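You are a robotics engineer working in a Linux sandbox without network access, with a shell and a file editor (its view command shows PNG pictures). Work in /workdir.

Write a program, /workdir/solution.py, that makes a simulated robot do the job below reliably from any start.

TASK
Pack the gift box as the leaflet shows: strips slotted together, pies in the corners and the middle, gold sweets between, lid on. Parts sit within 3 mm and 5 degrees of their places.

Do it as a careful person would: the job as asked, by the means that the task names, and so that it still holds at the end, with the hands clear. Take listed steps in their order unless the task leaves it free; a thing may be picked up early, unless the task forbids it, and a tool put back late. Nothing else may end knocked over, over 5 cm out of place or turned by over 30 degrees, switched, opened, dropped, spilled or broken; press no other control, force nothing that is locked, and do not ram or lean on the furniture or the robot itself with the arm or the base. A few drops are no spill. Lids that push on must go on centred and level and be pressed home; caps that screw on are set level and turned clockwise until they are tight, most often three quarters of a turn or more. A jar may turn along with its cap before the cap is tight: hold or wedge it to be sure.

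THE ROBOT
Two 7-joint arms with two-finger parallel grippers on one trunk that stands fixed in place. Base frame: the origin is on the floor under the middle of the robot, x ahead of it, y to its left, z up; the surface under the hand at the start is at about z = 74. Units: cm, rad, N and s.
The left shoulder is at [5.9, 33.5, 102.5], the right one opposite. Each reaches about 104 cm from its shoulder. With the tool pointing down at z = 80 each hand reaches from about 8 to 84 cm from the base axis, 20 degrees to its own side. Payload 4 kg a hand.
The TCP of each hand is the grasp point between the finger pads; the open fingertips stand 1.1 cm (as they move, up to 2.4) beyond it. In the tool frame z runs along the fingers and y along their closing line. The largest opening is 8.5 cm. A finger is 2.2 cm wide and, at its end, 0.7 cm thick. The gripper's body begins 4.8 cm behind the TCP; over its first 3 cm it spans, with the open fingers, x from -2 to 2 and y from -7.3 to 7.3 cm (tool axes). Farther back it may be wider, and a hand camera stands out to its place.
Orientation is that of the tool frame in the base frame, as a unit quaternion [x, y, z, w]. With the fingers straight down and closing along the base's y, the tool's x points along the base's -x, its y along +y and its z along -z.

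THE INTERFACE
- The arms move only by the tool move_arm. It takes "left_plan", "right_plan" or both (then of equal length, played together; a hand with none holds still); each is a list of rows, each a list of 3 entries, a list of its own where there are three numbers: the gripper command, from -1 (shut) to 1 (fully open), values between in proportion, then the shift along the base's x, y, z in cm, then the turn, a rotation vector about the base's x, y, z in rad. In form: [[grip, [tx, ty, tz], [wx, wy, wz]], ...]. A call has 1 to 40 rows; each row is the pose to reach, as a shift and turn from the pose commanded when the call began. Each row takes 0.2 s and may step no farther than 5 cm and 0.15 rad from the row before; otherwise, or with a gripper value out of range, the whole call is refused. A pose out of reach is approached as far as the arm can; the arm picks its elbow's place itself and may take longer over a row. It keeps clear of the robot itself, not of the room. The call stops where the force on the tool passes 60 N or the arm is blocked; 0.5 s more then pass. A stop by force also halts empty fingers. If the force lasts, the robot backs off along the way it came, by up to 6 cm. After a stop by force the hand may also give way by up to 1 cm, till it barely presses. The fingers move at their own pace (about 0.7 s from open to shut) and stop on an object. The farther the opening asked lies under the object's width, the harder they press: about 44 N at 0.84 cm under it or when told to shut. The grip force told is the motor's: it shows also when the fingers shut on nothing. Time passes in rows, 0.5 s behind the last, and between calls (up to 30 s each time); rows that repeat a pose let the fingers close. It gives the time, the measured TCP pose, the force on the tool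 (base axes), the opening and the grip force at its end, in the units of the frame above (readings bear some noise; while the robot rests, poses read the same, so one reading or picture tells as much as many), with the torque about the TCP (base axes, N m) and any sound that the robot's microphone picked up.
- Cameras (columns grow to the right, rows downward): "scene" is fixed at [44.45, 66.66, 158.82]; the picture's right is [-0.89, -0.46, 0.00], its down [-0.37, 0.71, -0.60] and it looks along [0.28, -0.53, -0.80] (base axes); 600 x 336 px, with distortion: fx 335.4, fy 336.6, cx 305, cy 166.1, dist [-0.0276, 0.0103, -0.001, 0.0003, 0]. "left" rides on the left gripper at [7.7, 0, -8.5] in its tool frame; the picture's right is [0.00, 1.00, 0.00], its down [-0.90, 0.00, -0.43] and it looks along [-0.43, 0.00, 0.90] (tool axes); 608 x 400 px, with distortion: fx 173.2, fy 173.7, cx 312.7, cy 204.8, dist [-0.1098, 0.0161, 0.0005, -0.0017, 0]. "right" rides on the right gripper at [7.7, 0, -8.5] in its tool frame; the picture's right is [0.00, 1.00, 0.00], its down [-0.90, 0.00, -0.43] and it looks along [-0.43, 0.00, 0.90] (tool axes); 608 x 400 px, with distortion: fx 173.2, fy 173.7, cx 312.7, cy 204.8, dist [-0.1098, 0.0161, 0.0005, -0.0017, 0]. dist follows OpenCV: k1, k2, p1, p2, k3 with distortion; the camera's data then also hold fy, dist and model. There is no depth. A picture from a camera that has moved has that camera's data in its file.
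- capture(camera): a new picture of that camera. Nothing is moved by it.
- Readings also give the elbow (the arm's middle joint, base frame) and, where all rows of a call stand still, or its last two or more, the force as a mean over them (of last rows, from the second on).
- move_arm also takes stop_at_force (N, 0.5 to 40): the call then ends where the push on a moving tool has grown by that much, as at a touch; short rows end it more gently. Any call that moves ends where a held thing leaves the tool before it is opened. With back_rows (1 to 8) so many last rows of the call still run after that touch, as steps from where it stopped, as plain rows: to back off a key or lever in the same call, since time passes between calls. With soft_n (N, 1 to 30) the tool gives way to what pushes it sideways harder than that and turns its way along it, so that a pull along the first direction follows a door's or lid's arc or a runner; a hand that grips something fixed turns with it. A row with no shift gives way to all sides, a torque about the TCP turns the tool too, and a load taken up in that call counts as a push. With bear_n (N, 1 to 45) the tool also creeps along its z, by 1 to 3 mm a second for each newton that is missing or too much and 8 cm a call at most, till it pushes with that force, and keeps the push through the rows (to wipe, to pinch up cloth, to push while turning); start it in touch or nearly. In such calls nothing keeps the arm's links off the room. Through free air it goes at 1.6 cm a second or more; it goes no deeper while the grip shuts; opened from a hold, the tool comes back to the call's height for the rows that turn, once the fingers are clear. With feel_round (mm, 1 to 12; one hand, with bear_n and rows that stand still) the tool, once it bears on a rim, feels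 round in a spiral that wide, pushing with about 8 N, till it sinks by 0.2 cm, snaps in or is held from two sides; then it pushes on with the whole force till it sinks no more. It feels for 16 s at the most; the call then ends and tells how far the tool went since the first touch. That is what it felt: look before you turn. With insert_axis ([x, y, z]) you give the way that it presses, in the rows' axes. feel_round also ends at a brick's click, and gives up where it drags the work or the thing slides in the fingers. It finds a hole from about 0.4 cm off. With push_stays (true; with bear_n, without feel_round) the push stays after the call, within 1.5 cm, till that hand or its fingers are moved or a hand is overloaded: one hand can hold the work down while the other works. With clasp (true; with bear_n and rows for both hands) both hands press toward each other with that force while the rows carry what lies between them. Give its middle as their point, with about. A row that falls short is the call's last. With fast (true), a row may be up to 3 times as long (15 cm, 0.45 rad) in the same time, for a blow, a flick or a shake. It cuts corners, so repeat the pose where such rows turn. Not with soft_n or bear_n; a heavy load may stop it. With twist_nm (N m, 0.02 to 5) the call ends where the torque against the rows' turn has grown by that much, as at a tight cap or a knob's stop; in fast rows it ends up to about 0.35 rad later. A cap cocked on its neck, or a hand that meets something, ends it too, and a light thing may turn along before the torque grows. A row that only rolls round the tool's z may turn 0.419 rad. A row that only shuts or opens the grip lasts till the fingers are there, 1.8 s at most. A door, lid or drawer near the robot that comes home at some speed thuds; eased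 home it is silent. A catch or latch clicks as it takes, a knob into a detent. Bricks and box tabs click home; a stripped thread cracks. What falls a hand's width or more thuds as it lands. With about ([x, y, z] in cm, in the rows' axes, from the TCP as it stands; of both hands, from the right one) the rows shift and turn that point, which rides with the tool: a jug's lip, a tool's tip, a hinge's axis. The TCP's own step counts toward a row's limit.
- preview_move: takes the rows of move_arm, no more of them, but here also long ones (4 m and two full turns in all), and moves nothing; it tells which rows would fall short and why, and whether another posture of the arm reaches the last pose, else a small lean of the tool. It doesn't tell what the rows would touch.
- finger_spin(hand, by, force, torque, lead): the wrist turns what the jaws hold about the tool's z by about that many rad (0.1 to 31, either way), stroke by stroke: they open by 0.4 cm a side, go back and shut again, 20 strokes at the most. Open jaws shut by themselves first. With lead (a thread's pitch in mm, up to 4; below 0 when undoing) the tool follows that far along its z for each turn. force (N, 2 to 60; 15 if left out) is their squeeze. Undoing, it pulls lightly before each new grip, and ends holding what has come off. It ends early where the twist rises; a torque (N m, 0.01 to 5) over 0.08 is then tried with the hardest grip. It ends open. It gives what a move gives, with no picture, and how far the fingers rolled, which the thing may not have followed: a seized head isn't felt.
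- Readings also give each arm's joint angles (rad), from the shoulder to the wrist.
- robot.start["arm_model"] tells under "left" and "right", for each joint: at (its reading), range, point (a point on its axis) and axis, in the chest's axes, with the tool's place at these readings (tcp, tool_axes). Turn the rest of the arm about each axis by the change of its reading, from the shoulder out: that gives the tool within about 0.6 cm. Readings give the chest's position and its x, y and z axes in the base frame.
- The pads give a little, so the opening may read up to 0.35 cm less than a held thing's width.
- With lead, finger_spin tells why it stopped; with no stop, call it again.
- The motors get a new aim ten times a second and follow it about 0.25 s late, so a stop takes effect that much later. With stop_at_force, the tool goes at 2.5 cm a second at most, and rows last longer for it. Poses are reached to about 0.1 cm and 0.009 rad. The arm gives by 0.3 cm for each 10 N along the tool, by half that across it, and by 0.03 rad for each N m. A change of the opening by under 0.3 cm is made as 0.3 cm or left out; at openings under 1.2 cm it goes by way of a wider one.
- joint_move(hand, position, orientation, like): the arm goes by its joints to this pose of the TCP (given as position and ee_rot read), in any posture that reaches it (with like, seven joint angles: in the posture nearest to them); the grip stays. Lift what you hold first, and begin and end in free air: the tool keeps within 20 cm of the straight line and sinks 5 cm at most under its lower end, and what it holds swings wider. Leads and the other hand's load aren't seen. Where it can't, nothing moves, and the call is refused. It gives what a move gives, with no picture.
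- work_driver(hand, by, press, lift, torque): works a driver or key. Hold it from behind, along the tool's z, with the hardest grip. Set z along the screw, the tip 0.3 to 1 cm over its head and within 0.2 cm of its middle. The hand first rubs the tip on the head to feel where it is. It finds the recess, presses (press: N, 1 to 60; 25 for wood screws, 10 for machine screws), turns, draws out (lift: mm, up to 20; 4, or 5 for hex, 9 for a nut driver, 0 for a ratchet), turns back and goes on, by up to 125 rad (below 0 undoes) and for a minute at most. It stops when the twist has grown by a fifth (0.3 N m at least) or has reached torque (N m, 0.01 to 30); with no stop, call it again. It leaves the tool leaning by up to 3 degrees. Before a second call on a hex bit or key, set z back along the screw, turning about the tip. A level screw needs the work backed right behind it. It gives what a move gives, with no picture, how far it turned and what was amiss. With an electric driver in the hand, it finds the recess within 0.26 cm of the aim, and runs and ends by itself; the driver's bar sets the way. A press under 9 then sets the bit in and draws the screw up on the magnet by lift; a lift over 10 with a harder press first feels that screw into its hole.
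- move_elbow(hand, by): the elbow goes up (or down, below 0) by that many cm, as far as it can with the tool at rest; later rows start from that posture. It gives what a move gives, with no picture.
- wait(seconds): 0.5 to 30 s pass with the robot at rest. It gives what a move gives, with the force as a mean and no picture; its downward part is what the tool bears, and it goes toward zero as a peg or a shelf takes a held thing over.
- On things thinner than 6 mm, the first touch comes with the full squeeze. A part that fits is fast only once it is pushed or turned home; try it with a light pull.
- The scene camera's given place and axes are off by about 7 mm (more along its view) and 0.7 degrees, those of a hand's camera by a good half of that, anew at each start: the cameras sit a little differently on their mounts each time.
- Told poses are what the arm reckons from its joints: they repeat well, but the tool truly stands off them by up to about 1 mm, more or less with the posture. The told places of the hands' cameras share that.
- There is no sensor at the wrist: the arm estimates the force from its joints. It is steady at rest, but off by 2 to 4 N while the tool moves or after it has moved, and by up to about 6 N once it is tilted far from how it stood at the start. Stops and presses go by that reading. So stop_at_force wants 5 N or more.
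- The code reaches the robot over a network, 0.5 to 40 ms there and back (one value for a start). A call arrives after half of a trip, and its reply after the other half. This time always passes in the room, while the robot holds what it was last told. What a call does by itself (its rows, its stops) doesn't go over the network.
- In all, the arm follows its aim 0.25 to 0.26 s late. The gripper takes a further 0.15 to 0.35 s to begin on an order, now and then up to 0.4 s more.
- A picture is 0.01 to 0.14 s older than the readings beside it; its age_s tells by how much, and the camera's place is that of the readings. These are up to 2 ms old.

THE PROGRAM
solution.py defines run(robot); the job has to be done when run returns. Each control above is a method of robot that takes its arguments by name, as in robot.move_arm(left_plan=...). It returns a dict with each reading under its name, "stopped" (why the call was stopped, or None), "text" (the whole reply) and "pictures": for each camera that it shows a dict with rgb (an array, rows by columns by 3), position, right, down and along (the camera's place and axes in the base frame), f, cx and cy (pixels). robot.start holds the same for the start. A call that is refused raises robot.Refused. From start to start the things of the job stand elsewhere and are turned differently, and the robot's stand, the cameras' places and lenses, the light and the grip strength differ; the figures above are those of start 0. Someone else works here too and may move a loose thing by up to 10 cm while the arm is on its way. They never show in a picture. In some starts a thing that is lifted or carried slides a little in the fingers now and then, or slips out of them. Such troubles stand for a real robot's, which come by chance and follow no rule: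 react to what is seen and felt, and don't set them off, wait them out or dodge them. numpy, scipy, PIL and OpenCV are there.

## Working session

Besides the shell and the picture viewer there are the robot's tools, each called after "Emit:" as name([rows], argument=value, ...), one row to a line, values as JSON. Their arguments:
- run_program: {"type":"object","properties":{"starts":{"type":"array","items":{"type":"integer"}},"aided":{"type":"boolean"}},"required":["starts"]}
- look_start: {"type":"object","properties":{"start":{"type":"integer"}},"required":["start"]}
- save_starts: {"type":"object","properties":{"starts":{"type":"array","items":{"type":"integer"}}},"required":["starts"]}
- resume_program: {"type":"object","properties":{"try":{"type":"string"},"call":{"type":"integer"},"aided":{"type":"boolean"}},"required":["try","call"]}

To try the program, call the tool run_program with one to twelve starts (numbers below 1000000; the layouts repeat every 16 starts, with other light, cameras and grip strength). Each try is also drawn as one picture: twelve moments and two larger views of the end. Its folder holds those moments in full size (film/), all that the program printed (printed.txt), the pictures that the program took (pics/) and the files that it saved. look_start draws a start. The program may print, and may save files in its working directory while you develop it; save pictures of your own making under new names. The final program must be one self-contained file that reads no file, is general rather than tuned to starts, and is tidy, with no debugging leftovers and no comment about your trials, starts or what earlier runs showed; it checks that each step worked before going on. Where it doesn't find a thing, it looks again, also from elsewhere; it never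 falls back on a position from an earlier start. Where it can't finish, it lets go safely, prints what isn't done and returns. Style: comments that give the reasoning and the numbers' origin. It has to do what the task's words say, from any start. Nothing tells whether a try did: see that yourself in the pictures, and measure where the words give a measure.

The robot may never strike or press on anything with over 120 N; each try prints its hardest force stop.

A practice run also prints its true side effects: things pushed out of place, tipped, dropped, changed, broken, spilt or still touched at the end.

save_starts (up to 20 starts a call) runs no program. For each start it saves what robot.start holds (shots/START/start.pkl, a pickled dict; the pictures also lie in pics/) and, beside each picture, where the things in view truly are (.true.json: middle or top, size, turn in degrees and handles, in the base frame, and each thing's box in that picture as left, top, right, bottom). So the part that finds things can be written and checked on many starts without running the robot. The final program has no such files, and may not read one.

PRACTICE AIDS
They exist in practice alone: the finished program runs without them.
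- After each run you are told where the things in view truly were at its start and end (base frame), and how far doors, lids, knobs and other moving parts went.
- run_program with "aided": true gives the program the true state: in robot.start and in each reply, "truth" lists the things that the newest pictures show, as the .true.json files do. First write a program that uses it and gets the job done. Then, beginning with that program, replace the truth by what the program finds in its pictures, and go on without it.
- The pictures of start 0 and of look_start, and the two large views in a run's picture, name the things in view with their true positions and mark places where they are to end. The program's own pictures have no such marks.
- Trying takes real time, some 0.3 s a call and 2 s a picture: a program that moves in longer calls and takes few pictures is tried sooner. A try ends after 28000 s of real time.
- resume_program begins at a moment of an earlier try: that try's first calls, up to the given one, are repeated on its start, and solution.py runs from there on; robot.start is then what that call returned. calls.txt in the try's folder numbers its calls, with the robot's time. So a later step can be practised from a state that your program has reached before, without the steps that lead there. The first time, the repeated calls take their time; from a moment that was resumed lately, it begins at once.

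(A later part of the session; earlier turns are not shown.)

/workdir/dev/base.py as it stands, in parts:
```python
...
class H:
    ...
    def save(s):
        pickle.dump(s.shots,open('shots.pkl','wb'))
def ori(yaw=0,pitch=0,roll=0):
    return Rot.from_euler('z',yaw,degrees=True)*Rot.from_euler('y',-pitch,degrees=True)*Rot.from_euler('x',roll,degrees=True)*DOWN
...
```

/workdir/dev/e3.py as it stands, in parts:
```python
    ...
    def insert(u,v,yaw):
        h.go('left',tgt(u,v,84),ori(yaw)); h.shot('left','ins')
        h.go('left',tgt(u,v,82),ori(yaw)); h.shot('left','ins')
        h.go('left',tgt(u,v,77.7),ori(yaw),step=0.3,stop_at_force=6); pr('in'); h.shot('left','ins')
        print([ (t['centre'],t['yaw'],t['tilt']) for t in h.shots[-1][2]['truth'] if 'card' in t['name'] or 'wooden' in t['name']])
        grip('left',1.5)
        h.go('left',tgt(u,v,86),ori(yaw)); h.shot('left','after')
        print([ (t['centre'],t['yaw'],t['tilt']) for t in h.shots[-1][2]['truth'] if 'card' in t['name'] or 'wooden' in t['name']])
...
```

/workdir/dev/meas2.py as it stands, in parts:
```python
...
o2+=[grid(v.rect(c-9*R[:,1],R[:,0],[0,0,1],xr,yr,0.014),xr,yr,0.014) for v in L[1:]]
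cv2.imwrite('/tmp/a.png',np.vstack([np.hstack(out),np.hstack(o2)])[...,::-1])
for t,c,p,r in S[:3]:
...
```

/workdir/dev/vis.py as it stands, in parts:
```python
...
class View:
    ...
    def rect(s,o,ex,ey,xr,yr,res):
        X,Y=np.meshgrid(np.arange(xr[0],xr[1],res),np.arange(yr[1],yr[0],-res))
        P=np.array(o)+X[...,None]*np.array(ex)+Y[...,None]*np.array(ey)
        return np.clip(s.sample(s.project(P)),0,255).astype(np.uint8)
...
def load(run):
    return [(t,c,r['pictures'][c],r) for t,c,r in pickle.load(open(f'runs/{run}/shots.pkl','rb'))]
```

```bash
cd /workdir; cat > dev/ortho.py <<'EOF'
import sys; sys.path.insert(0,'dev')
from vis import *
ims=[]
for s in range(16):
    d=pickle.load(open(f'shots/{s}/start.pkl','rb'))
    print(s,d['left_joint angles'],d['left_elbow'],d['right_joint angles'],d['right_elbow'])
    v=View(d['pictures']['scene'])
    res=0.36
    im=v.rect([0,0,74],[0,-1,0],[1,0,0],(-80,70),(10,130),res)
    f=lambda x,y:(int((-y+80)/res),int((130-x)/res))
    for x in range(20,130,20): cv2.line(im,f(x,80),f(x,76),(255,255,0),1); cv2.putText(im,str(x),f(x-1,75),0,0.35,(255,255,0),1)
    for y in range(-60,80,20): cv2.line(im,f(10,y),f(14,y),(255,255,0),1); cv2.putText(im,str(y),f(15,y+3),0,0.35,(255,255,0),1)
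    for x in range(20,130,20):
        for y in range(-60,80,20): cv2.circle(im,f(x,y),1,(255,255,0),-1)
    for y in (33,-33): cv2.circle(im,f(6,y),int(71/res),(0,255,255),1)
    cv2.putText(im,str(s),(380,25),0,0.7,(255,0,0),2)
    ims.append(im)
cv2.imwrite('/tmp/a.png',np.vstack([np.hstack(ims[4*i:4*i+4]) for i in range(4)])[...,::-1])
EOF
python3 dev/ortho.py
```

```text
0 [-0.171, 0.304, -0.775, 1.55, 0.216, 1.377, 2.52] [17.92, 35.82, 142.82] [-0.047, 0.33, -0.707, 1.431, 0.213, 1.459, 2.485] [19.2, -34.3, 142.39]
1 [0.482, 0.412, -0.429, 1.574, 0.18, 1.196, 2.196] [20.99, 25.91, 141.2] [0.621, 0.515, 1.169, 1.559, -0.478, 1.386, -2.55] [23.79, -21.41, 138.8]
2 [0.141, 0.398, -0.574, 1.421, 0.215, 1.384, 2.424] [21.91, 31.39, 141.4] [-0.684, 0.572, -1.368, 1.496, 0.56, 1.524, 2.464] [22.6, -47.91, 138.2]
3 [0.07, 0.312, -0.555, 1.396, 0.164, 1.478, 2.522] [18.6, 32.82, 142.59] [-0.559, 0.55, -1.194, 1.511, 0.511, 1.429, 2.485] [23.72, -45.09, 138.72]
4 [0.03, 0.546, -0.599, 1.311, 0.304, 1.374, 2.522] [27.59, 32.99, 138.6] [-0.49, 0.438, -0.915, 1.628, 0.361, 1.257, 2.649] [21.0, -41.91, 140.79]
5 [-0.098, 0.513, -0.709, 1.346, 0.33, 1.401, 2.541] [26.18, 35.69, 139.3] [-0.552, 0.668, -1.281, 1.593, 0.653, 1.372, 2.339] [27.31, -47.31, 135.9]
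6 [-0.309, 0.382, -0.658, 1.606, 0.243, 1.237, 2.747] [20.39, 38.29, 141.7] [-0.232, 0.545, -0.878, 1.415, 0.419, 1.375, 2.487] [26.61, -38.71, 138.69]
7 [-0.07, 0.454, -0.562, 1.407, 0.241, 1.349, 2.642] [24.0, 34.89, 140.51] [-0.611, 0.504, -1.244, 1.419, 0.475, 1.55, 2.539] [21.69, -45.2, 139.62]
8 [0.133, 0.597, -0.543, 1.26, 0.3, 1.365, 2.482] [29.32, 30.5, 137.5] [-0.541, 0.635, -1.248, 1.566, 0.611, 1.382, 2.375] [26.5, -46.4, 136.69]
9 [-0.328, 0.489, -0.831, 1.567, 0.374, 1.251, 2.58] [24.13, 39.88, 139.92] [0.209, 0.412, -0.506, 1.419, 0.201, 1.361, 2.419] [22.3, -30.19, 141.22]
10 [0.208, 0.627, -0.517, 1.166, 0.297, 1.422, 2.456] [30.0, 28.59, 136.8] [-0.548, 0.536, -1.189, 1.482, 0.497, 1.457, 2.496] [23.38, -44.71, 139.0]
11 [0.377, 0.475, -0.351, 1.426, 0.166, 1.271, 2.4] [23.9, 26.51, 139.98] [-0.864, 0.538, -1.47, 1.538, 0.534, 1.546, 2.538] [18.79, -49.7, 138.9]
12 [-0.508, 0.567, -1.223, 1.424, 0.531, 1.511, 2.45] [24.9, 44.6, 138.29] [-0.244, 0.511, -0.88, 1.36, 0.387, 1.449, 2.527] [25.39, -38.59, 139.38]
13 [-0.468, 0.59, -1.166, 1.489, 0.545, 1.417, 2.423] [26.1, 44.19, 137.81] [-0.012, 0.347, -0.677, 1.47, 0.218, 1.401, 2.47] [19.89, -33.8, 142.2]
14 [0.159, 0.333, -0.475, 1.393, 0.15, 1.452, 2.512] [19.4, 31.49, 142.32] [-0.424, 0.421, -0.911, 1.454, 0.332, 1.428, 2.651] [20.9, -40.6, 141.11]
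15 [-0.227, 0.536, -0.831, 1.463, 0.4, 1.318, 2.506] [26.41, 38.5, 138.92] [-0.082, 0.302, -0.698, 1.466, 0.194, 1.443, 2.524] [18.1, -34.7, 142.8]
```

View /tmp/a.png

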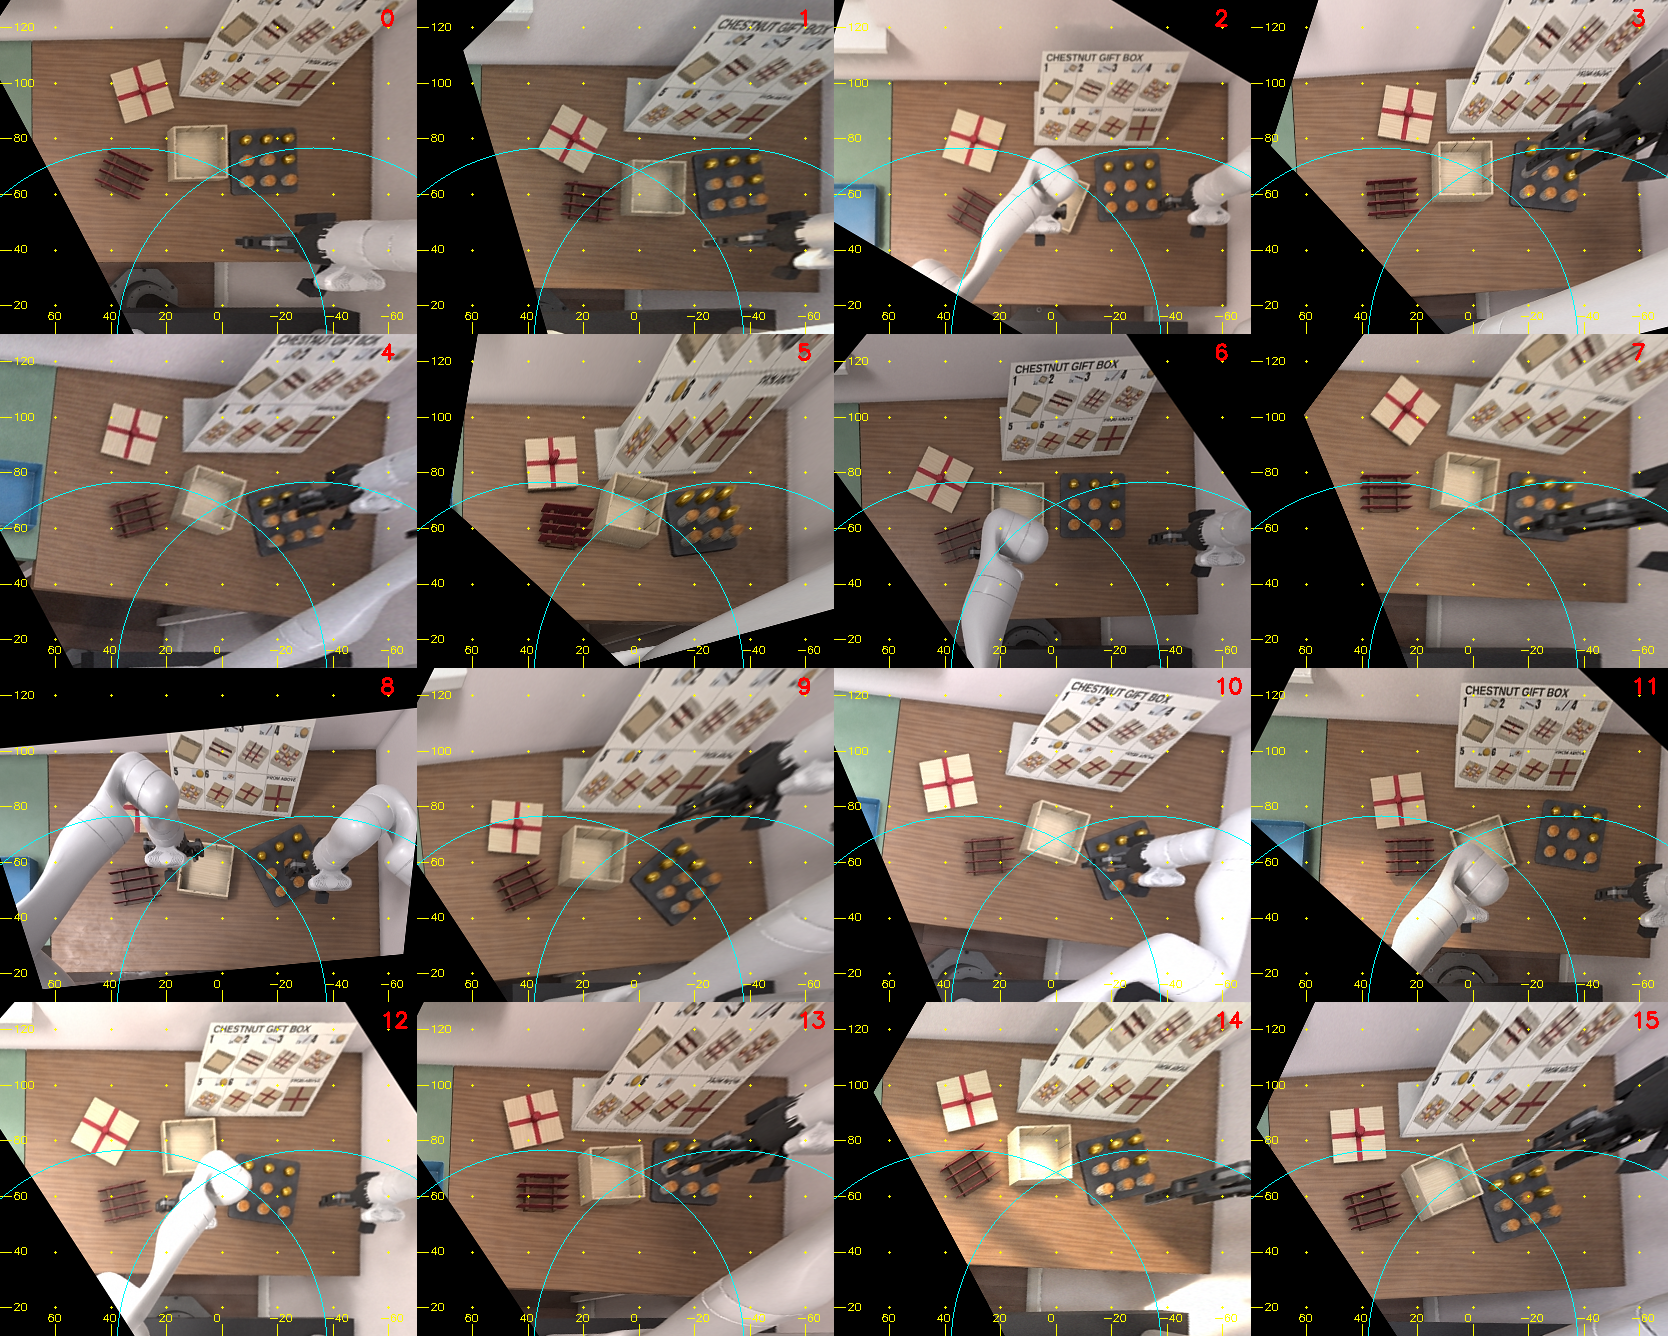

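```bash
cd /workdir; cat > dev/e7.py <<'EOF'
def g_of(w): return 2*w/8.5-1
def run(robot):
    h=H(robot); log=[]
    T={}
    def upd(r):
        for t in r.get('truth',[]): T[(t['name'],tuple(np.round(np.array(t['centre'])/2)))]=t
    upd(robot.start)
    def go(hand,p,R,**k):
        r=h.go(hand,p,R,**k); log.append((hand,p,R.as_quat(),{a:b for a,b in r.items() if a not in('pictures','truth')}))
        if np.linalg.norm(np.array(r[hand+'_position'])-p)>0.5: print(r['text'])
    def shot(c,tag):
        r=h.shot(c,tag); upd(r)
    ry=robot.start['right_position'][1]
    go('right',[52,max(ry-3,-30),102],ori(0,10)); 
    go('left',[52,22,102],ori(0,10)); shot('left','over'); shot('right','over'); shot('scene','over')
    go('left',[64,30,100],ori(0,30)); shot('left','over')
    go('right',[62,-18,100],ori(0,15)); shot('right','over')
    go('right',[45,max(ry-3,-30),100],ori(0,0))
    def th(n): return [t for t in T.values() if n in t['name']]
    b=th('wooden')[0]; bc=np.array(b['centre'][:2])
    def reach(p,sh):
        d=np.array(p[:2])-sh; n=np.linalg.norm(d)
        return list(sh+d*min(1,69/n))+[p[2]]
    L=np.array([6,33.]); Rr=np.array([6,-33.])
    go('left',reach([bc[0]+3,bc[1],90],L),ori(0,0)); shot('left','box')
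    go('left',reach([bc[0],bc[1]+3,84],L),ori(90,0)); shot('left','box')
    S=sorted(th('card'),key=lambda t:t['centre'][0])
    go('left',reach(S[1]['centre'][:2]+[88],L),ori(S[0]['yaw']+180,0)); shot('left','strip')
    go('left',reach(S[0]['centre'][:2]+[82],L),ori(S[0]['yaw']+180,0)); shot('left','strip')
    go('left',reach([S[1]['centre'][0]-2,S[1]['centre'][1],86],L),ori(S[0]['yaw']+90,0)); shot('left','stripside')
    l=th('lid')
    if l:
        lc=np.array(l[0]['centre'][:2]); d=lc-L; n=np.linalg.norm(d); az=np.degrees(np.arctan2(d[1],d[0]))
        tl=float(np.degrees(np.arcsin(np.clip((n-69)/31,0,0.9))))
        print(robot.preview_move(left_plan=[[1,[60,0,0],[0,0,0]],[1,[0,0,0],[0,0,-2.5]]]))
        go('left',[60,30,95],ori(90,0)); go('left',[60,30,95],ori(az+180,0))
        go('left',list(lc)+[86],ori(az+180,-tl)); shot('left','lid')
        go('left',list(lc)+[80],ori(az+180,-tl)); shot('left','lid')
        go('left',[55,35,95],ori(az+180,0))
    P=th('pie')
    if P:
        pc=np.mean([t['centre'][:2] for t in P+th('sweet')],0)
        go('right',reach([pc[0]+2,pc[1],88],Rr),ori(0,0)); shot('right','tray')
        P=[t for t in h.shots[-1][2]['truth'] if 'pie' in t['name']] or P
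        go('right',reach(P[0]['centre'][:2]+[83],Rr),ori(10,0),grip=g_of(5)); shot('right','pie')
        Q=[t for t in h.shots[-2][2]['truth'] if 'sweet' in t['name']] or th('sweet')
        go('right',reach(Q[0]['centre'][:2]+[83],Rr),ori(0,0)); shot('right','sweet')
        go('right',reach([bc[0]-2,bc[1]-4,86],Rr),ori(20,0)); shot('right','box')
    shot('scene','end')
    h.save(); pickle.dump((log,robot.start['arm_model'],list(T.values())),open('log.pkl','wb'))
EOF
cat dev/base.py dev/e7.py > solution.py
```

```text
(no output)
```

Emit:
run_program(starts=[7,14], aided=true)

```text
start 7: the program ran to its end; ended at 41 s after 37 calls; force stops 0; side effects: none; picture: runs/010_start7/film.png
truly, at the start (base frame, cm): wooden gift box middle [75.3, 5.2, 76.1], turned -98.0 degrees; slotted card strip middle [67.7, 32.0, 75.7], turned -90.0 degrees; slotted card strip middle [71.3, 32.0, 75.7], turned -90.0 degrees; slotted card strip middle [74.9, 32.0, 75.7], turned -90.0 degrees; slotted card strip middle [78.5, 32.0, 75.7], turned -90.0 degrees; little pie middle [62.3, -16.0, 76.2], turned -96.0 degrees; foil wrapped sweet middle [67.9, -31.0, 76.1], turned -59.0 degrees; little pie middle [61.5, -23.1, 76.2], turned -22.0 degrees; foil wrapped sweet middle [76.6, -17.5, 76.1], turned 15.0 degrees; little pie middle [60.8, -30.3, 76.2], turned 52.0 degrees; foil wrapped sweet middle [75.9, -24.7, 76.1], turned 89.0 degrees; little pie middle [69.5, -16.7, 76.2], turned 126.0 degrees; foil wrapped sweet middle [75.1, -31.8, 76.1], turned 163.0 degrees; little pie middle [68.7, -23.9, 76.2], turned -160.0 degrees; gift box lid middle [102.7, 24.4, 75.5], turned -128.0 degrees; strip rest middle [73.1, 32.0, 74.7], turned -90.0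 degrees
truly, at the end (base frame, cm): wooden gift box middle [75.3, 5.2, 76.1], turned -98.0 degrees; slotted card strip middle [67.7, 32.0, 75.7], turned -90.0 degrees; slotted card strip middle [71.3, 32.0, 75.7], turned -90.0 degrees; slotted card strip middle [74.9, 32.0, 75.7], turned -90.0 degrees; slotted card strip middle [78.5, 32.0, 75.7], turned -90.0 degrees; little pie middle [62.3, -16.0, 76.2], turned -96.0 degrees; foil wrapped sweet middle [67.9, -31.0, 76.1], turned -59.0 degrees; little pie middle [61.5, -23.1, 76.2], turned -22.0 degrees; foil wrapped sweet middle [76.6, -17.5, 76.1], turned 15.0 degrees; little pie middle [60.8, -30.3, 76.2], turned 52.0 degrees; foil wrapped sweet middle [75.9, -24.7, 76.1], turned 89.0 degrees; little pie middle [69.5, -16.7, 76.2], turned 126.0 degrees; foil wrapped sweet middle [75.1, -31.8, 76.1], turned 163.0 degrees; little pie middle [68.7, -23.9, 76.2], turned -160.0 degrees; gift box lid middle [102.7, 24.4, 75.5], turned -128.0 degrees; slate board middle [68.7, -23.9, 74.4], turned -96.0 degrees
 [3.5, 3.5, 2.6], 'yaw': -59.0, 'tilt': 0, 'foot_top_z': [74.8, 77.4]}, {'name': 'little pie', 'centre': [61.5, -23.1, 76.2], 'size': [4.0, 4.0, 2.7], 'yaw': -22.0, 'tilt': 0, 'foot_top_z': [74.8, 77.5]}, {'name': 'foil wrapped sweet', 'centre': [76.6, -17.5, 76.1], 'size': [3.5, 3.5, 2.6], 'yaw': 15.0, 'tilt': 0, 'foot_top_z': [74.8, 77.4]}, {'name': 'little pie', 'centre': [60.8, -30.3, 76.2], 'size': [4.0, 4.0, 2.7], 'yaw': 52.0, 'tilt': 0, 'foot_top_z': [74.8, 77.5]}, {'name': 'foil wrapped sweet', 'centre': [75.9, -24.7, 76.1], 'size': [3.5, 3.5, 2.6], 'yaw': 89.0, 'tilt': 0, 'foot_top_z': [74.8, 77.4]}, {'name': 'little pie', 'centre': [69.5, -16.7, 76.2], 'size': [4.0, 4.0, 2.7], 'yaw': 126.0, 'tilt':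 0, 'foot_top_z': [74.8, 77.5]}, {'name': 'foil wrapped sweet', 'centre': [75.1, -31.8, 76.1], 'size': [3.5, 3.5, 2.6], 'yaw': 163.0, 'tilt': 0, 'foot_top_z': [74.8, 77.4]}, {'name': 'little pie', 'centre': [68.7, -23.9, 76.2], 'size': [4.0, 4.0, 2.7], 'yaw': -160.0, 'tilt': 0, 'foot_top_z': [74.8, 77.5]}, {'name': 'gift box lid', 'centre': [102.7, 24.4, 75.5], 'size': [18.0, 18.0, 3.1], 'yaw': -128.0, 'tilt': 0, 'foot_top_z': [74.0, 77.1]}, {'name': 'strip rest', 'centre': [73.1, 32.0, 74.7], 'size': [11.0, 13.2, 1.4], 'yaw': -90.0, 'tilt': 0, 'foot_top_z': [74.0, 75.4]}], 'pictures': {}}
go left [60 30 95] -> [59.95 30.02 95.  ] err [-0.05  0.02  0.  ] [-0.003  0.     0.001] None [0.0, 0.8, -1.4] 8.52 [] 22.2
go left [60 30 95] -> [60.09 30.   95.02] err [0.09 0.   0.02] [-0.002 -0.002 -0.001] None [-0.3, -0.2, 0.3] 8.52 [] 25.4
go left [102.7  24.4  86. ] -> [102.59  24.36  85.96] err [-0.11 -0.04 -0.04] [ 0.002  0.003 -0.   ] None [0.5, -3.8, 2.4] 8.52 [] 28.2
go left [102.7  24.4  80. ] -> [102.78  24.46  80.04] err [0.08 0.06 0.04] [ 0.001  0.001 -0.   ] None [1.6, -3.0, 0.9] 8.52 [] 29.3
go left [55 35 95] -> [54.96 35.   94.96] err [-0.04  0.   -0.04] [-0.005 -0.012  0.005] None [-0.6, 0.1, 1.0] 8.52 [] 32.6
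go right [ 70.7  -23.89  88.  ] -> [ 70.66 -23.85  87.95] err [-0.04  0.04 -0.05] [0.    0.008 0.002] None [-0.1, 1.0, -1.0] 8.52 [] 34.7
go right [ 62.3 -16.   83. ] -> [ 62.27 -16.09  83.02] err [-0.03 -0.09  0.02] [-0.004 -0.002 -0.   ] None [-0.7, 1.7, -0.2] 5.03 [] 36.1
go right [ 67.9 -31.   83. ] -> [ 67.89 -30.92  82.95] err [-0.01  0.08 -0.05] [ 0.002 -0.002  0.004] None [0.3, 1.2, -0.3] 5.03 [] 38.4
go right [67.51 -1.74 86.  ] -> [67.57 -1.77 85.99] err [ 0.06 -0.03 -0.01] [ 0.001  0.006 -0.003] None [0.0, 1.0, -1.3] 5.03 [] 40.5

start 14: the program crashed; ended at 8 s after 10 calls; force stops 0; side effects: none; picture: runs/010_start14/film.png
truly, at the start (base frame, cm): 
truly, at the end (base frame, cm): 
go right [ 52.   -28.31 102.  ] -> [ 51.93 -28.25 102.  ] err [-0.07  0.06  0.  ] [0.004 0.002 0.002] None [0.1, 1.3, -0.6] 8.51 [] 0.9
go left [ 52  22 102] -> [ 52.02  21.99 101.93] err [ 0.02 -0.01 -0.07] [-0.002  0.006 -0.002] None [0.3, 0.4, 1.3] 8.51 [] 2.3
go left [ 64  30 100] -> [ 63.98  29.95 100.01] err [-0.02 -0.05  0.01] [-0.002 -0.003 -0.001] None [1.1, 0.0, 1.3] 8.51 [] 3.7
go right [ 62 -18 100] -> [ 62.03 -18.05 100.1 ] err [ 0.03 -0.05  0.1 ] [ 0.     0.005 -0.002] None [-1.0, -2.5, -0.8] 8.51 [] 5.8
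go right [ 45.   -28.31 100.  ] -> [ 45.07 -28.24  99.91] err [ 0.07  0.07 -0.09] [-0.004 -0.006  0.   ] None [0.9, 0.3, 0.5] 8.51 [] 8.3
Traceback (most recent call last):
  File "solution.py", line 52, in run
    b=th('wooden')[0]; bc=np.array(b['centre'][:2])
      ~~~~~~~~~~~~^^^
IndexError: list index out of range
```

```bash
cd /workdir; grep -n "would\|preview\|row" runs/010_start7/printed.txt | cut -c1-900 | head; sed -i 's/print(robot.preview_move(\(.*\)))$/print(robot.preview_move(\1)["text"][:1500])/' dev/e7.py; grep -n preview dev/e7.py; cat dev/base.py dev/e7.py > solution.py; python3 -c "
import pickle,numpy as np
log,m,T=pickle.load(open('runs/010_start7/log.pkl','rb'))
for h,p,q,r in log: print(h,np.round(p),r[h+'_joint angles'],r[h+'_elbow'],r.get(h+\" joints allow a turn about the tool's z of\"))
"
```

```text
11:{'stopped': None, 'text': 'left hand would fall short: row 1, 2 (row 1: joint 7 at its end (1 is at the shoulder); short by 51.6 cm and 0.0 rad; another posture of the arm reaches the last pose)', 'left hand would fall short': 'row 1, 2 (row 1: joint 7 at its end (1 is at the shoulder); short by 51.6 cm and 0.0 rad; another posture of the arm reaches the last pose)', 'truth': [{'name': 'wooden gift box', 'centre': [75.3, 5.2, 76.1], 'size': [18.0, 18.0, 4.2], 'yaw': -98.0, 'tilt': 0, 'foot_top_z': [74.0, 78.2]}, {'name': 'slotted card strip', 'centre': [67.7, 32.0, 75.7], 'size': [17.1, 0.3, 2.2], 'yaw': -90.0, 'tilt': 0, 'foot_top_z': [74.6, 76.8]}, {'name': 'slotted card strip', 'centre': [71.3, 32.0, 75.7], 'size': [17.1, 0.3, 2.2], 'yaw': -90.0, 'tilt': 0, 'foot_top_z': [74.6, 76.8]}, {'name': 'slotted card strip', 'centre': [74.9, 32.0, 75.7], 'size': [17.1, 0.3, 2.2], 'yaw': -90
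35:        print(robot.preview_move(left_plan=[[1,[60,0,0],[0,0,0]],[1,[0,0,0],[0,0,-2.5]]])["text"][:1500])
right [ 52. -30. 102.] [-0.702, 0.538, -1.213, 1.613, 0.611, 1.213, 2.534] [21.4, -47.3, 138.9] [6.109, -1.047]
left [ 52  22 102] [-0.143, 0.351, -0.559, 1.592, 0.276, 1.096, 2.662] [19.91, 35.7, 142.09] [1.047, -6.283]
left [ 64  30 100] [-0.269, 0.41, -0.475, 1.682, 0.443, 0.606, 2.717] [21.8, 38.01, 141.19] [0.873, -6.283]
right [ 62 -18 100] [-0.229, 0.709, -1.012, 1.346, 0.785, 1.22, 2.323] [32.09, -39.9, 134.79] [6.283, -0.873]
right [ 45. -30. 100.] [-0.756, 0.513, -1.25, 1.714, 0.515, 1.278, 2.536] [20.0, -47.5, 139.41] [6.109, -1.222]
left [70.  8. 90.] [0.279, 1.131, -0.436, 0.478, 0.396, 1.569, 2.662] [42.7, 23.11, 120.59] [0.349, -5.934]
left [71. 10. 84.] [0.286, 1.143, -0.213, 0.607, 0.194, 1.407, 1.161] [42.79, 22.69, 120.11] [1.92, -4.538]
left [71. 32. 88.] [-0.077, 0.981, -0.243, 0.836, 0.197, 1.339, 1.466] [40.79, 36.19, 126.01] [1.745, -4.887]
left [68. 32. 82.] [-0.089, 0.948, -0.232, 1.119, 0.22, 1.091, 1.422] [39.89, 36.63, 127.19] [1.92, -5.061]
left [69. 32. 86.] [-0.211, 1.004, -0.588, 0.979, 0.513, 1.283, 2.855] [40.41, 40.98, 125.4] [0.349, -6.283]
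left [60 30 95] [-0.108, 0.642, -0.288, 1.292, 0.178, 1.232, 1.386] [30.92, 36.29, 136.29] [2.094, -5.236]
left [60 30 95] [0.108, 0.621, 0.101, 1.297, -0.063, 1.223, 0.086] [30.49, 30.9, 136.58] [3.665, -3.665]
left [103.  24.  86.] [0.087, 1.319, 0.002, 0.693, -0.122, 0.012, 0.122] [46.6, 30.02, 113.01] [6.109, -6.109]
left [103.  24.  80.] [0.08, 1.428, -0.023, 0.639, -0.108, -0.045, 0.131] [47.61, 30.2, 108.5] [6.109, -6.109]
left [55 35 95] [-0.023, 0.501, 0.037, 1.513, -0.026, 1.117, 0.15] [26.19, 34.02, 139.41] [3.84, -4.014]
right [ 71. -24.  88.] [-0.124, 1.115, -0.894, 0.794, 0.777, 1.485, 2.674] [43.21, -38.4, 121.4] [6.283, -0.349]
right [ 62. -16.  83.] [-0.117, 1.054, -0.934, 1.234, 0.836, 1.241, 2.501] [42.01, -38.0, 123.7] [6.283, -0.698]
right [ 68. -31.  83.] [-0.325, 1.107, -0.923, 1.077, 0.831, 1.3, 2.655] [41.22, -45.7, 121.68] [6.283, -0.524]
right [68. -2. 86.] [0.284, 1.236, -0.925, 0.541, 0.848, 1.564, 2.779] [44.21, -22.61, 116.79] [6.109, -0.349]
```

Emit:
run_program(starts=[1,2,3,4,5,6,8,9,10,11,12,13], aided=true)

```text
start 1: the program ran to its end; ended at 43 s after 37 calls; force stops 0; side effects: none; picture: runs/011_start1/film.png
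truly, at the start (base frame, cm): wooden gift box middle [59.3, -2.4, 76.1], turned -93.0 degrees; slotted card strip middle [50.3, 20.2, 75.7], turned -99.0 degrees; slotted card strip middle [53.8, 19.6, 75.7], turned -99.0 degrees; slotted card strip middle [57.4, 19.1, 75.7], turned -99.0 degrees; slotted card strip middle [61.0, 18.5, 75.7], turned -99.0 degrees; little pie middle [53.3, -24.4, 76.2], turned -84.0 degrees; foil wrapped sweet middle [61.9, -38.0, 76.1], turned -47.0 degrees; little pie middle [54.0, -31.6, 76.2], turned -10.0 degrees; foil wrapped sweet middle [67.6, -23.0, 76.1], turned 27.0 degrees; little pie middle [54.7, -38.7, 76.2], turned 64.0 degrees; foil wrapped sweet middle [68.3, -30.1, 76.1], turned 101.0 degrees; little pie middle [60.5, -23.7, 76.2], turned 138.0 degrees; foil wrapped sweet middle [69.1, -37.3, 76.1], turned 175.0 degrees; little pie middle [61.2, -30.9, 76.2], turned -148.0 degrees; gift box lid middle [78.0, 23.9, 75.5], turned -120.0 degrees; slate board middle [61.2, -30.9, 74.4], turned -84.0 degrees
truly, at the end (base frame, cm): wooden gift box middle [64.2, -5.4, 76.1], turned -93.0 degrees; slotted card strip middle [50.3, 20.2, 75.7], turned -99.0 degrees; slotted card strip middle [53.8, 19.6, 75.7], turned -99.0 degrees; slotted card strip middle [57.4, 19.1, 75.7], turned -99.0 degrees; slotted card strip middle [61.0, 18.5, 75.7], turned -99.0 degrees; little pie middle [53.3, -24.4, 76.2], turned -84.0 degrees; foil wrapped sweet middle [61.9, -38.0, 76.1], turned -47.0 degrees; little pie middle [54.0, -31.6, 76.2], turned -10.0 degrees; foil wrapped sweet middle [67.6, -23.0, 76.1], turned 27.0 degrees; little pie middle [54.7, -38.7, 76.2], turned 64.0 degrees; foil wrapped sweet middle [68.3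, -30.1, 76.1], turned 101.0 degrees; little pie middle [60.5, -23.7, 76.2], turned 138.0 degrees; foil wrapped sweet middle [69.1, -37.3, 76.1], turned 175.0 degrees; little pie middle [61.2, -30.9, 76.2], turned -148.0 degrees; gift box lid middle [78.0, 23.9, 75.5], turned -120.0 degrees; strip rest middle [55.6, 19.3, 74.7], turned -99.0 degrees
 22 102] -> [ 51.96  22.06 102.  ] err [-0.04  0.06  0.  ] [ 0.002  0.    -0.002] None [-1.8, -0.2, 0.0] 8.52 [] 3.2
go left [ 64  30 100] -> [ 64.04  29.91 100.06] err [ 0.04 -0.09  0.06] [-0.005  0.004 -0.003] None [-1.3, -0.4, -0.5] 8.52 [] 4.6
go right [ 62 -18 100] -> [ 61.98 -17.97 100.  ] err [-0.02  0.03  0.  ] [-0.003 -0.001 -0.004] None [-0.3, 0.9, -0.6] 8.52 [] 6.1
go right [ 45 -30 100] -> [ 44.96 -29.97 100.02] err [-0.04  0.03  0.02] [ 0.002 -0.006  0.002] None [-1.0, -0.4, 0.3] 8.52 [] 8.2
go left [62.3 -2.4 90. ] -> [62.38 -2.39 90.03] err [0.08 0.01 0.03] [ 0.    -0.002  0.   ] None [-1.3, -0.2, 1.5] 8.52 [] 10.5
go left [59.3  0.6 84. ] -> [59.22  0.52 83.93] err [-0.08 -0.08 -0.07] [0.    0.003 0.003] None [-1.2, 0.0, -1.2] 8.52 [] 13.8
go left [53.8 19.6 88. ] -> [53.86 19.59 88.02] err [ 0.06 -0.01  0.02] [ 0.001 -0.002 -0.001] None [-0.8, 0.3, 0.5] 8.52 [] 16.4
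go left [50.3 20.2 82. ] -> [50.37 20.26 82.02] err [0.07 0.06 0.02] [ 0.001 -0.002 -0.001] None [-2.5, 0.3, 0.3] 8.52 [] 18.1
go left [51.8 19.6 86. ] -> [51.78 19.67 86.02] err [-0.02  0.07  0.02] [0.    0.    0.001] None [-2.9, -1.2, -0.4] 8.52 [] 21.6
left hand would fall short: row 1, 2 (row 1: joint 7 at its end (1 is at the shoulder); short by 35.2 cm and 0.0 rad; another posture of the arm reaches the last pose)
go left [60 30 95] -> [60.01 29.92 94.9 ] err [ 0.01 -0.08 -0.1 ] [-0.007  0.004  0.003] None [-1.2, -0.4, -0.7] 8.52 [] 25.3
go left [60 30 95] -> [59.98 30.05 95.12] err [-0.02  0.05  0.12] [ 0.002  0.004 -0.   ] None [-2.5, 0.0, -1.0] 8.52 [] 28.5
go left [78.  23.9 86. ] -> [77.96 23.85 86.04] err [-0.04 -0.05  0.04] [-0.001  0.001 -0.001] None [-1.7, 0.5, -0.2] 8.52 [] 30.2
go left [78.  23.9 80. ] -> [78.02 23.97 79.94] err [ 0.02  0.07 -0.06] [-0.003 -0.001 -0.001] None [-1.7, 0.3, 0.5] 8.52 [] 31.1
go left [55 35 95] -> [54.94 35.03 94.97] err [-0.06  0.03 -0.03] [-0.    -0.004 -0.   ] None [-0.9, -0.3, -1.0] 8.52 [] 33.3
go right [ 63.18 -30.86  88.  ] -> [ 63.17 -30.92  88.11] err [-0.01 -0.06  0.11] [0.    0.004 0.002] None [-2.1, 0.2, -0.7] 8.52 [] 35.8
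go right [ 53.3 -24.4  83. ] -> [ 53.35 -24.37  82.88] err [ 0.05  0.03 -0.12] [-0.002 -0.004 -0.   ] None [0.0, 0.5, -0.2] 5.04 [] 37.9
go right [ 61.9 -38.   83. ] -> [ 61.86 -37.92  83.1 ] err [-0.04  0.08  0.1 ] [0.004 0.004 0.002] None [-0.2, 0.3, -0.6] 5.04 [] 40.2
go right [57.3 -6.4 86. ] -> [57.37 -6.56 85.95] err [ 0.07 -0.16 -0.05] [ 0.001 -0.004 -0.001] None [-0.7, 0.3, -0.7] 5.04 [] 43.1

start 2: the program ran to its end; ended at 44 s after 37 calls; force stops 0; side effects: none; picture: runs/011_start2/film.png
truly, at the start (base frame, cm): wooden gift box middle [58.6, 1.3, 76.1], turned -113.0 degrees; slotted card strip middle [49.3, 31.5, 75.7], turned -119.0 degrees; slotted card strip middle [52.4, 29.8, 75.7], turned -119.0 degrees; slotted card strip middle [55.6, 28.0, 75.7], turned -119.0 degrees; slotted card strip middle [58.7, 26.3, 75.7], turned -119.0 degrees; little pie middle [56.1, -18.3, 76.2], turned -86.0 degrees; foil wrapped sweet middle [64.3, -32.2, 76.1], turned -49.0 degrees; little pie middle [56.6, -25.5, 76.2], turned -12.0 degrees; foil wrapped sweet middle [70.4, -17.3, 76.1], turned 25.0 degrees; little pie middle [57.1, -32.7, 76.2], turned 62.0 degrees; foil wrapped sweet middle [70.9, -24.5, 76.1], turned 99.0 degrees; little pie middle [63.3, -17.8, 76.2], turned 136.0 degrees; foil wrapped sweet middle [71.5, -31.7, 76.1], turned 173.0 degrees; little pie middle [63.8, -25.0, 76.2], turned -150.0 degrees; gift box lid middle [80.0, 30.0, 75.5], turned 72.0 degrees; slate board middle [63.8, -25.0, 74.4], turned -86.0 degrees
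truly, at the end (base frame, cm): wooden gift box middle [58.6, 1.3, 76.1], turned -113.0 degrees; slotted card strip middle [49.3, 31.5, 75.7], turned -119.0 degrees; slotted card strip middle [52.4, 29.8, 75.7], turned -119.0 degrees; slotted card strip middle [55.6, 28.0, 75.7], turned -119.0 degrees; slotted card strip middle [58.7, 26.3, 75.7], turned -119.0 degrees; little pie middle [56.1, -18.3, 76.2], turned -86.0 degrees; foil wrapped sweet middle [64.3, -32.2, 76.1], turned -49.0 degrees; little pie middle [56.6, -25.5, 76.2], turned -12.0 degrees; foil wrapped sweet middle [70.4, -17.3, 76.1], turned 25.0 degrees; little pie middle [57.1, -32.7, 76.2], turned 62.0 degrees; foil wrapped sweet middle [70.9, -24.5, 76.1], turned 99.0 degrees; little pie middle [63.3, -17.8, 76.2], turned 136.0 degrees; foil wrapped sweet middle [71.5, -31.7, 76.1], turned 173.0 degrees; little pie middle [63.8, -25.0, 76.2], turned -150.0 degrees; gift box lid middle [80.0, 30.0, 75.5], turned 72.0 degrees; strip rest middle [54.0, 28.9, 74.7], turned -119.0 degrees
3, 1.0] 8.52 [] 0.9
go left [ 52  22 102] -> [ 52.    22.08 101.96] err [ 0.    0.08 -0.04] [ 0.001  0.002 -0.006] None [1.3, 0.3, 1.1] 8.52 [] 2.3
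go left [ 64  30 100] -> [ 64.02  29.92 100.  ] err [ 0.02 -0.08  0.  ] [-0.002 -0.005  0.006] None [1.3, 1.1, 2.6] 8.52 [] 4.0
go right [ 62 -18 100] -> [ 62.03 -18.03  99.97] err [ 0.03 -0.03 -0.03] [ 0.     0.003 -0.002] None [0.4, -0.4, 0.1] 8.52 [] 6.1
go right [ 45 -30 100] -> [ 45.1  -29.99 100.  ] err [0.1  0.01 0.  ] [ 0.002 -0.002  0.   ] None [0.1, -0.6, -0.3] 8.52 [] 8.6
go left [61.6  1.3 90. ] -> [61.65  1.32 90.  ] err [0.05 0.02 0.  ] [0.    0.004 0.002] None [0.5, 0.0, 1.0] 8.52 [] 11.5
go left [58.6  4.3 84. ] -> [58.55  4.3  84.02] err [-0.05 -0.    0.02] [ 0.     0.003 -0.003] None [3.2, 0.9, 3.1] 8.52 [] 14.8
go left [52.4 29.8 88. ] -> [52.48 29.73 87.92] err [ 0.08 -0.07 -0.08] [ 0.    -0.004  0.003] None [2.1, 1.6, 3.1] 8.52 [] 17.6
go left [49.3 31.5 82. ] -> [49.3  31.48 82.  ] err [ 0.   -0.02  0.  ] [-0.001 -0.003 -0.001] None [0.7, -0.7, 3.4] 8.52 [] 18.5
go left [50.4 29.8 86. ] -> [50.39 29.82 86.06] err [-0.01  0.02  0.06] [ 0.006 -0.002 -0.003] None [2.0, 1.4, 1.4] 8.52 [] 22.0
left hand would fall short: row 1, 2 (row 1: joint 7 at its end (1 is at the shoulder); short by 39.7 cm and 0.0 rad; another posture of the arm reaches the last pose)
go left [60 30 95] -> [59.93 30.06 95.02] err [-0.07  0.06  0.02] [-0.001 -0.001  0.003] None [1.7, -0.7, 0.6] 8.52 [] 27.0
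go left [60 30 95] -> [60.06 29.99 95.01] err [ 0.06 -0.01  0.01] [-0.002  0.002  0.001] None [2.0, -0.2, 2.0] 8.52 [] 30.1
go left [80. 30. 86.] -> [79.94 30.03 85.95] err [-0.06  0.03 -0.05] [ 0.004  0.004 -0.003] None [0.8, 1.5, 1.4] 8.52 [] 31.8
go left [80. 30. 80.] -> [80.   29.94 79.99] err [ 0.   -0.06 -0.01] [-0.001 -0.006  0.006] None [1.3, 1.4, 1.8] 8.52 [] 32.8
go left [55 35 95] -> [55.09 34.98 95.03] err [ 0.09 -0.02  0.03] [0.    0.004 0.001] None [2.3, 0.3, 2.7] 8.52 [] 35.7
go right [ 65.78 -25.    88.  ] -> [ 65.73 -24.97  87.97] err [-0.05  0.03 -0.03] [0.    0.004 0.002] None [0.5, -1.0, 1.5] 8.52 [] 38.0
go right [ 56.1 -18.3  83. ] -> [ 56.06 -18.31  82.99] err [-0.04 -0.01 -0.01] [-0.003 -0.006  0.002] None [0.8, -1.8, 0.5] 5.04 [] 39.3
go right [ 64.3 -32.2  83. ] -> [ 64.33 -32.2   82.95] err [ 0.03  0.   -0.05] [0.008 0.006 0.004] None [0.7, 0.5, 0.8] 5.04 [] 40.9
go right [56.6 -2.7 86. ] -> [56.62 -2.73 86.08] err [ 0.02 -0.03  0.08] [-0.003 -0.005 -0.01 ] None [0.8, -0.6, 0.3] 5.04 [] 43.8

start 3: the program ran to its end; ended at 43 s after 37 calls; force stops 0; side effects: none; picture: runs/011_start3/film.png
truly, at the start (base frame, cm): wooden gift box middle [66.5, 8.4, 76.1], turned -89.0 degrees; slotted card strip middle [53.0, 31.6, 75.7], turned -86.0 degrees; slotted card strip middle [56.6, 31.8, 75.7], turned -86.0 degrees; slotted card strip middle [60.2, 32.1, 75.7], turned -86.0 degrees; slotted card strip middle [63.8, 32.3, 75.7], turned -86.0 degrees; little pie middle [59.9, -14.3, 76.2], turned -96.0 degrees; foil wrapped sweet middle [65.6, -29.4, 76.1], turned -59.0 degrees; little pie middle [59.2, -21.5, 76.2], turned -22.0 degrees; foil wrapped sweet middle [74.3, -15.8, 76.1], turned 15.0 degrees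; little pie middle [58.5, -28.7, 76.2], turned 52.0 degrees; foil wrapped sweet middle [73.5, -23.0, 76.1], turned 89.0 degrees; little pie middle [67.1, -15.1, 76.2], turned 126.0 degrees; foil wrapped sweet middle [72.8, -30.1, 76.1], turned 163.0 degrees; little pie middle [66.4, -22.2, 76.2], turned -160.0 degrees; gift box lid middle [87.8, 26.5, 75.5], turned -99.0 degrees; slate board middle [66.4, -22.2, 74.4], turned -96.0 degrees
truly, at the end (base frame, cm): wooden gift box middle [66.5, 8.4, 76.1], turned -89.0 degrees; slotted card strip middle [53.0, 31.6, 75.7], turned -86.0 degrees; slotted card strip middle [56.6, 31.8, 75.7], turned -86.0 degrees; slotted card strip middle [60.2, 32.1, 75.7], turned -86.0 degrees; slotted card strip middle [63.8, 32.3, 75.7], turned -86.0 degrees; little pie middle [59.9, -14.3, 76.2], turned -96.0 degrees; foil wrapped sweet middle [65.6, -29.4, 76.1], turned -59.0 degrees; little pie middle [59.2, -21.5, 76.2], turned -22.0 degrees; foil wrapped sweet middle [74.3, -15.8, 76.1], turned 15.0 degrees; little pie middle [58.5, -28.7, 76.2], turned 52.0 degrees; foil wrapped sweet middle [73.5, -23.0, 76.1], turned 89.0 degrees; little pie middle [67.1, -15.1, 76.2], turned 126.0 degrees; foil wrapped sweet middle [72.8, -30.1, 76.1], turned 163.0 degrees; little pie middle [66.4, -22.2, 76.2], turned -160.0 degrees; gift box lid middle [87.8, 26.5, 75.5], turned -99.0 degrees; strip rest middle [58.4, 32.0, 74.7], turned -86.0 degrees
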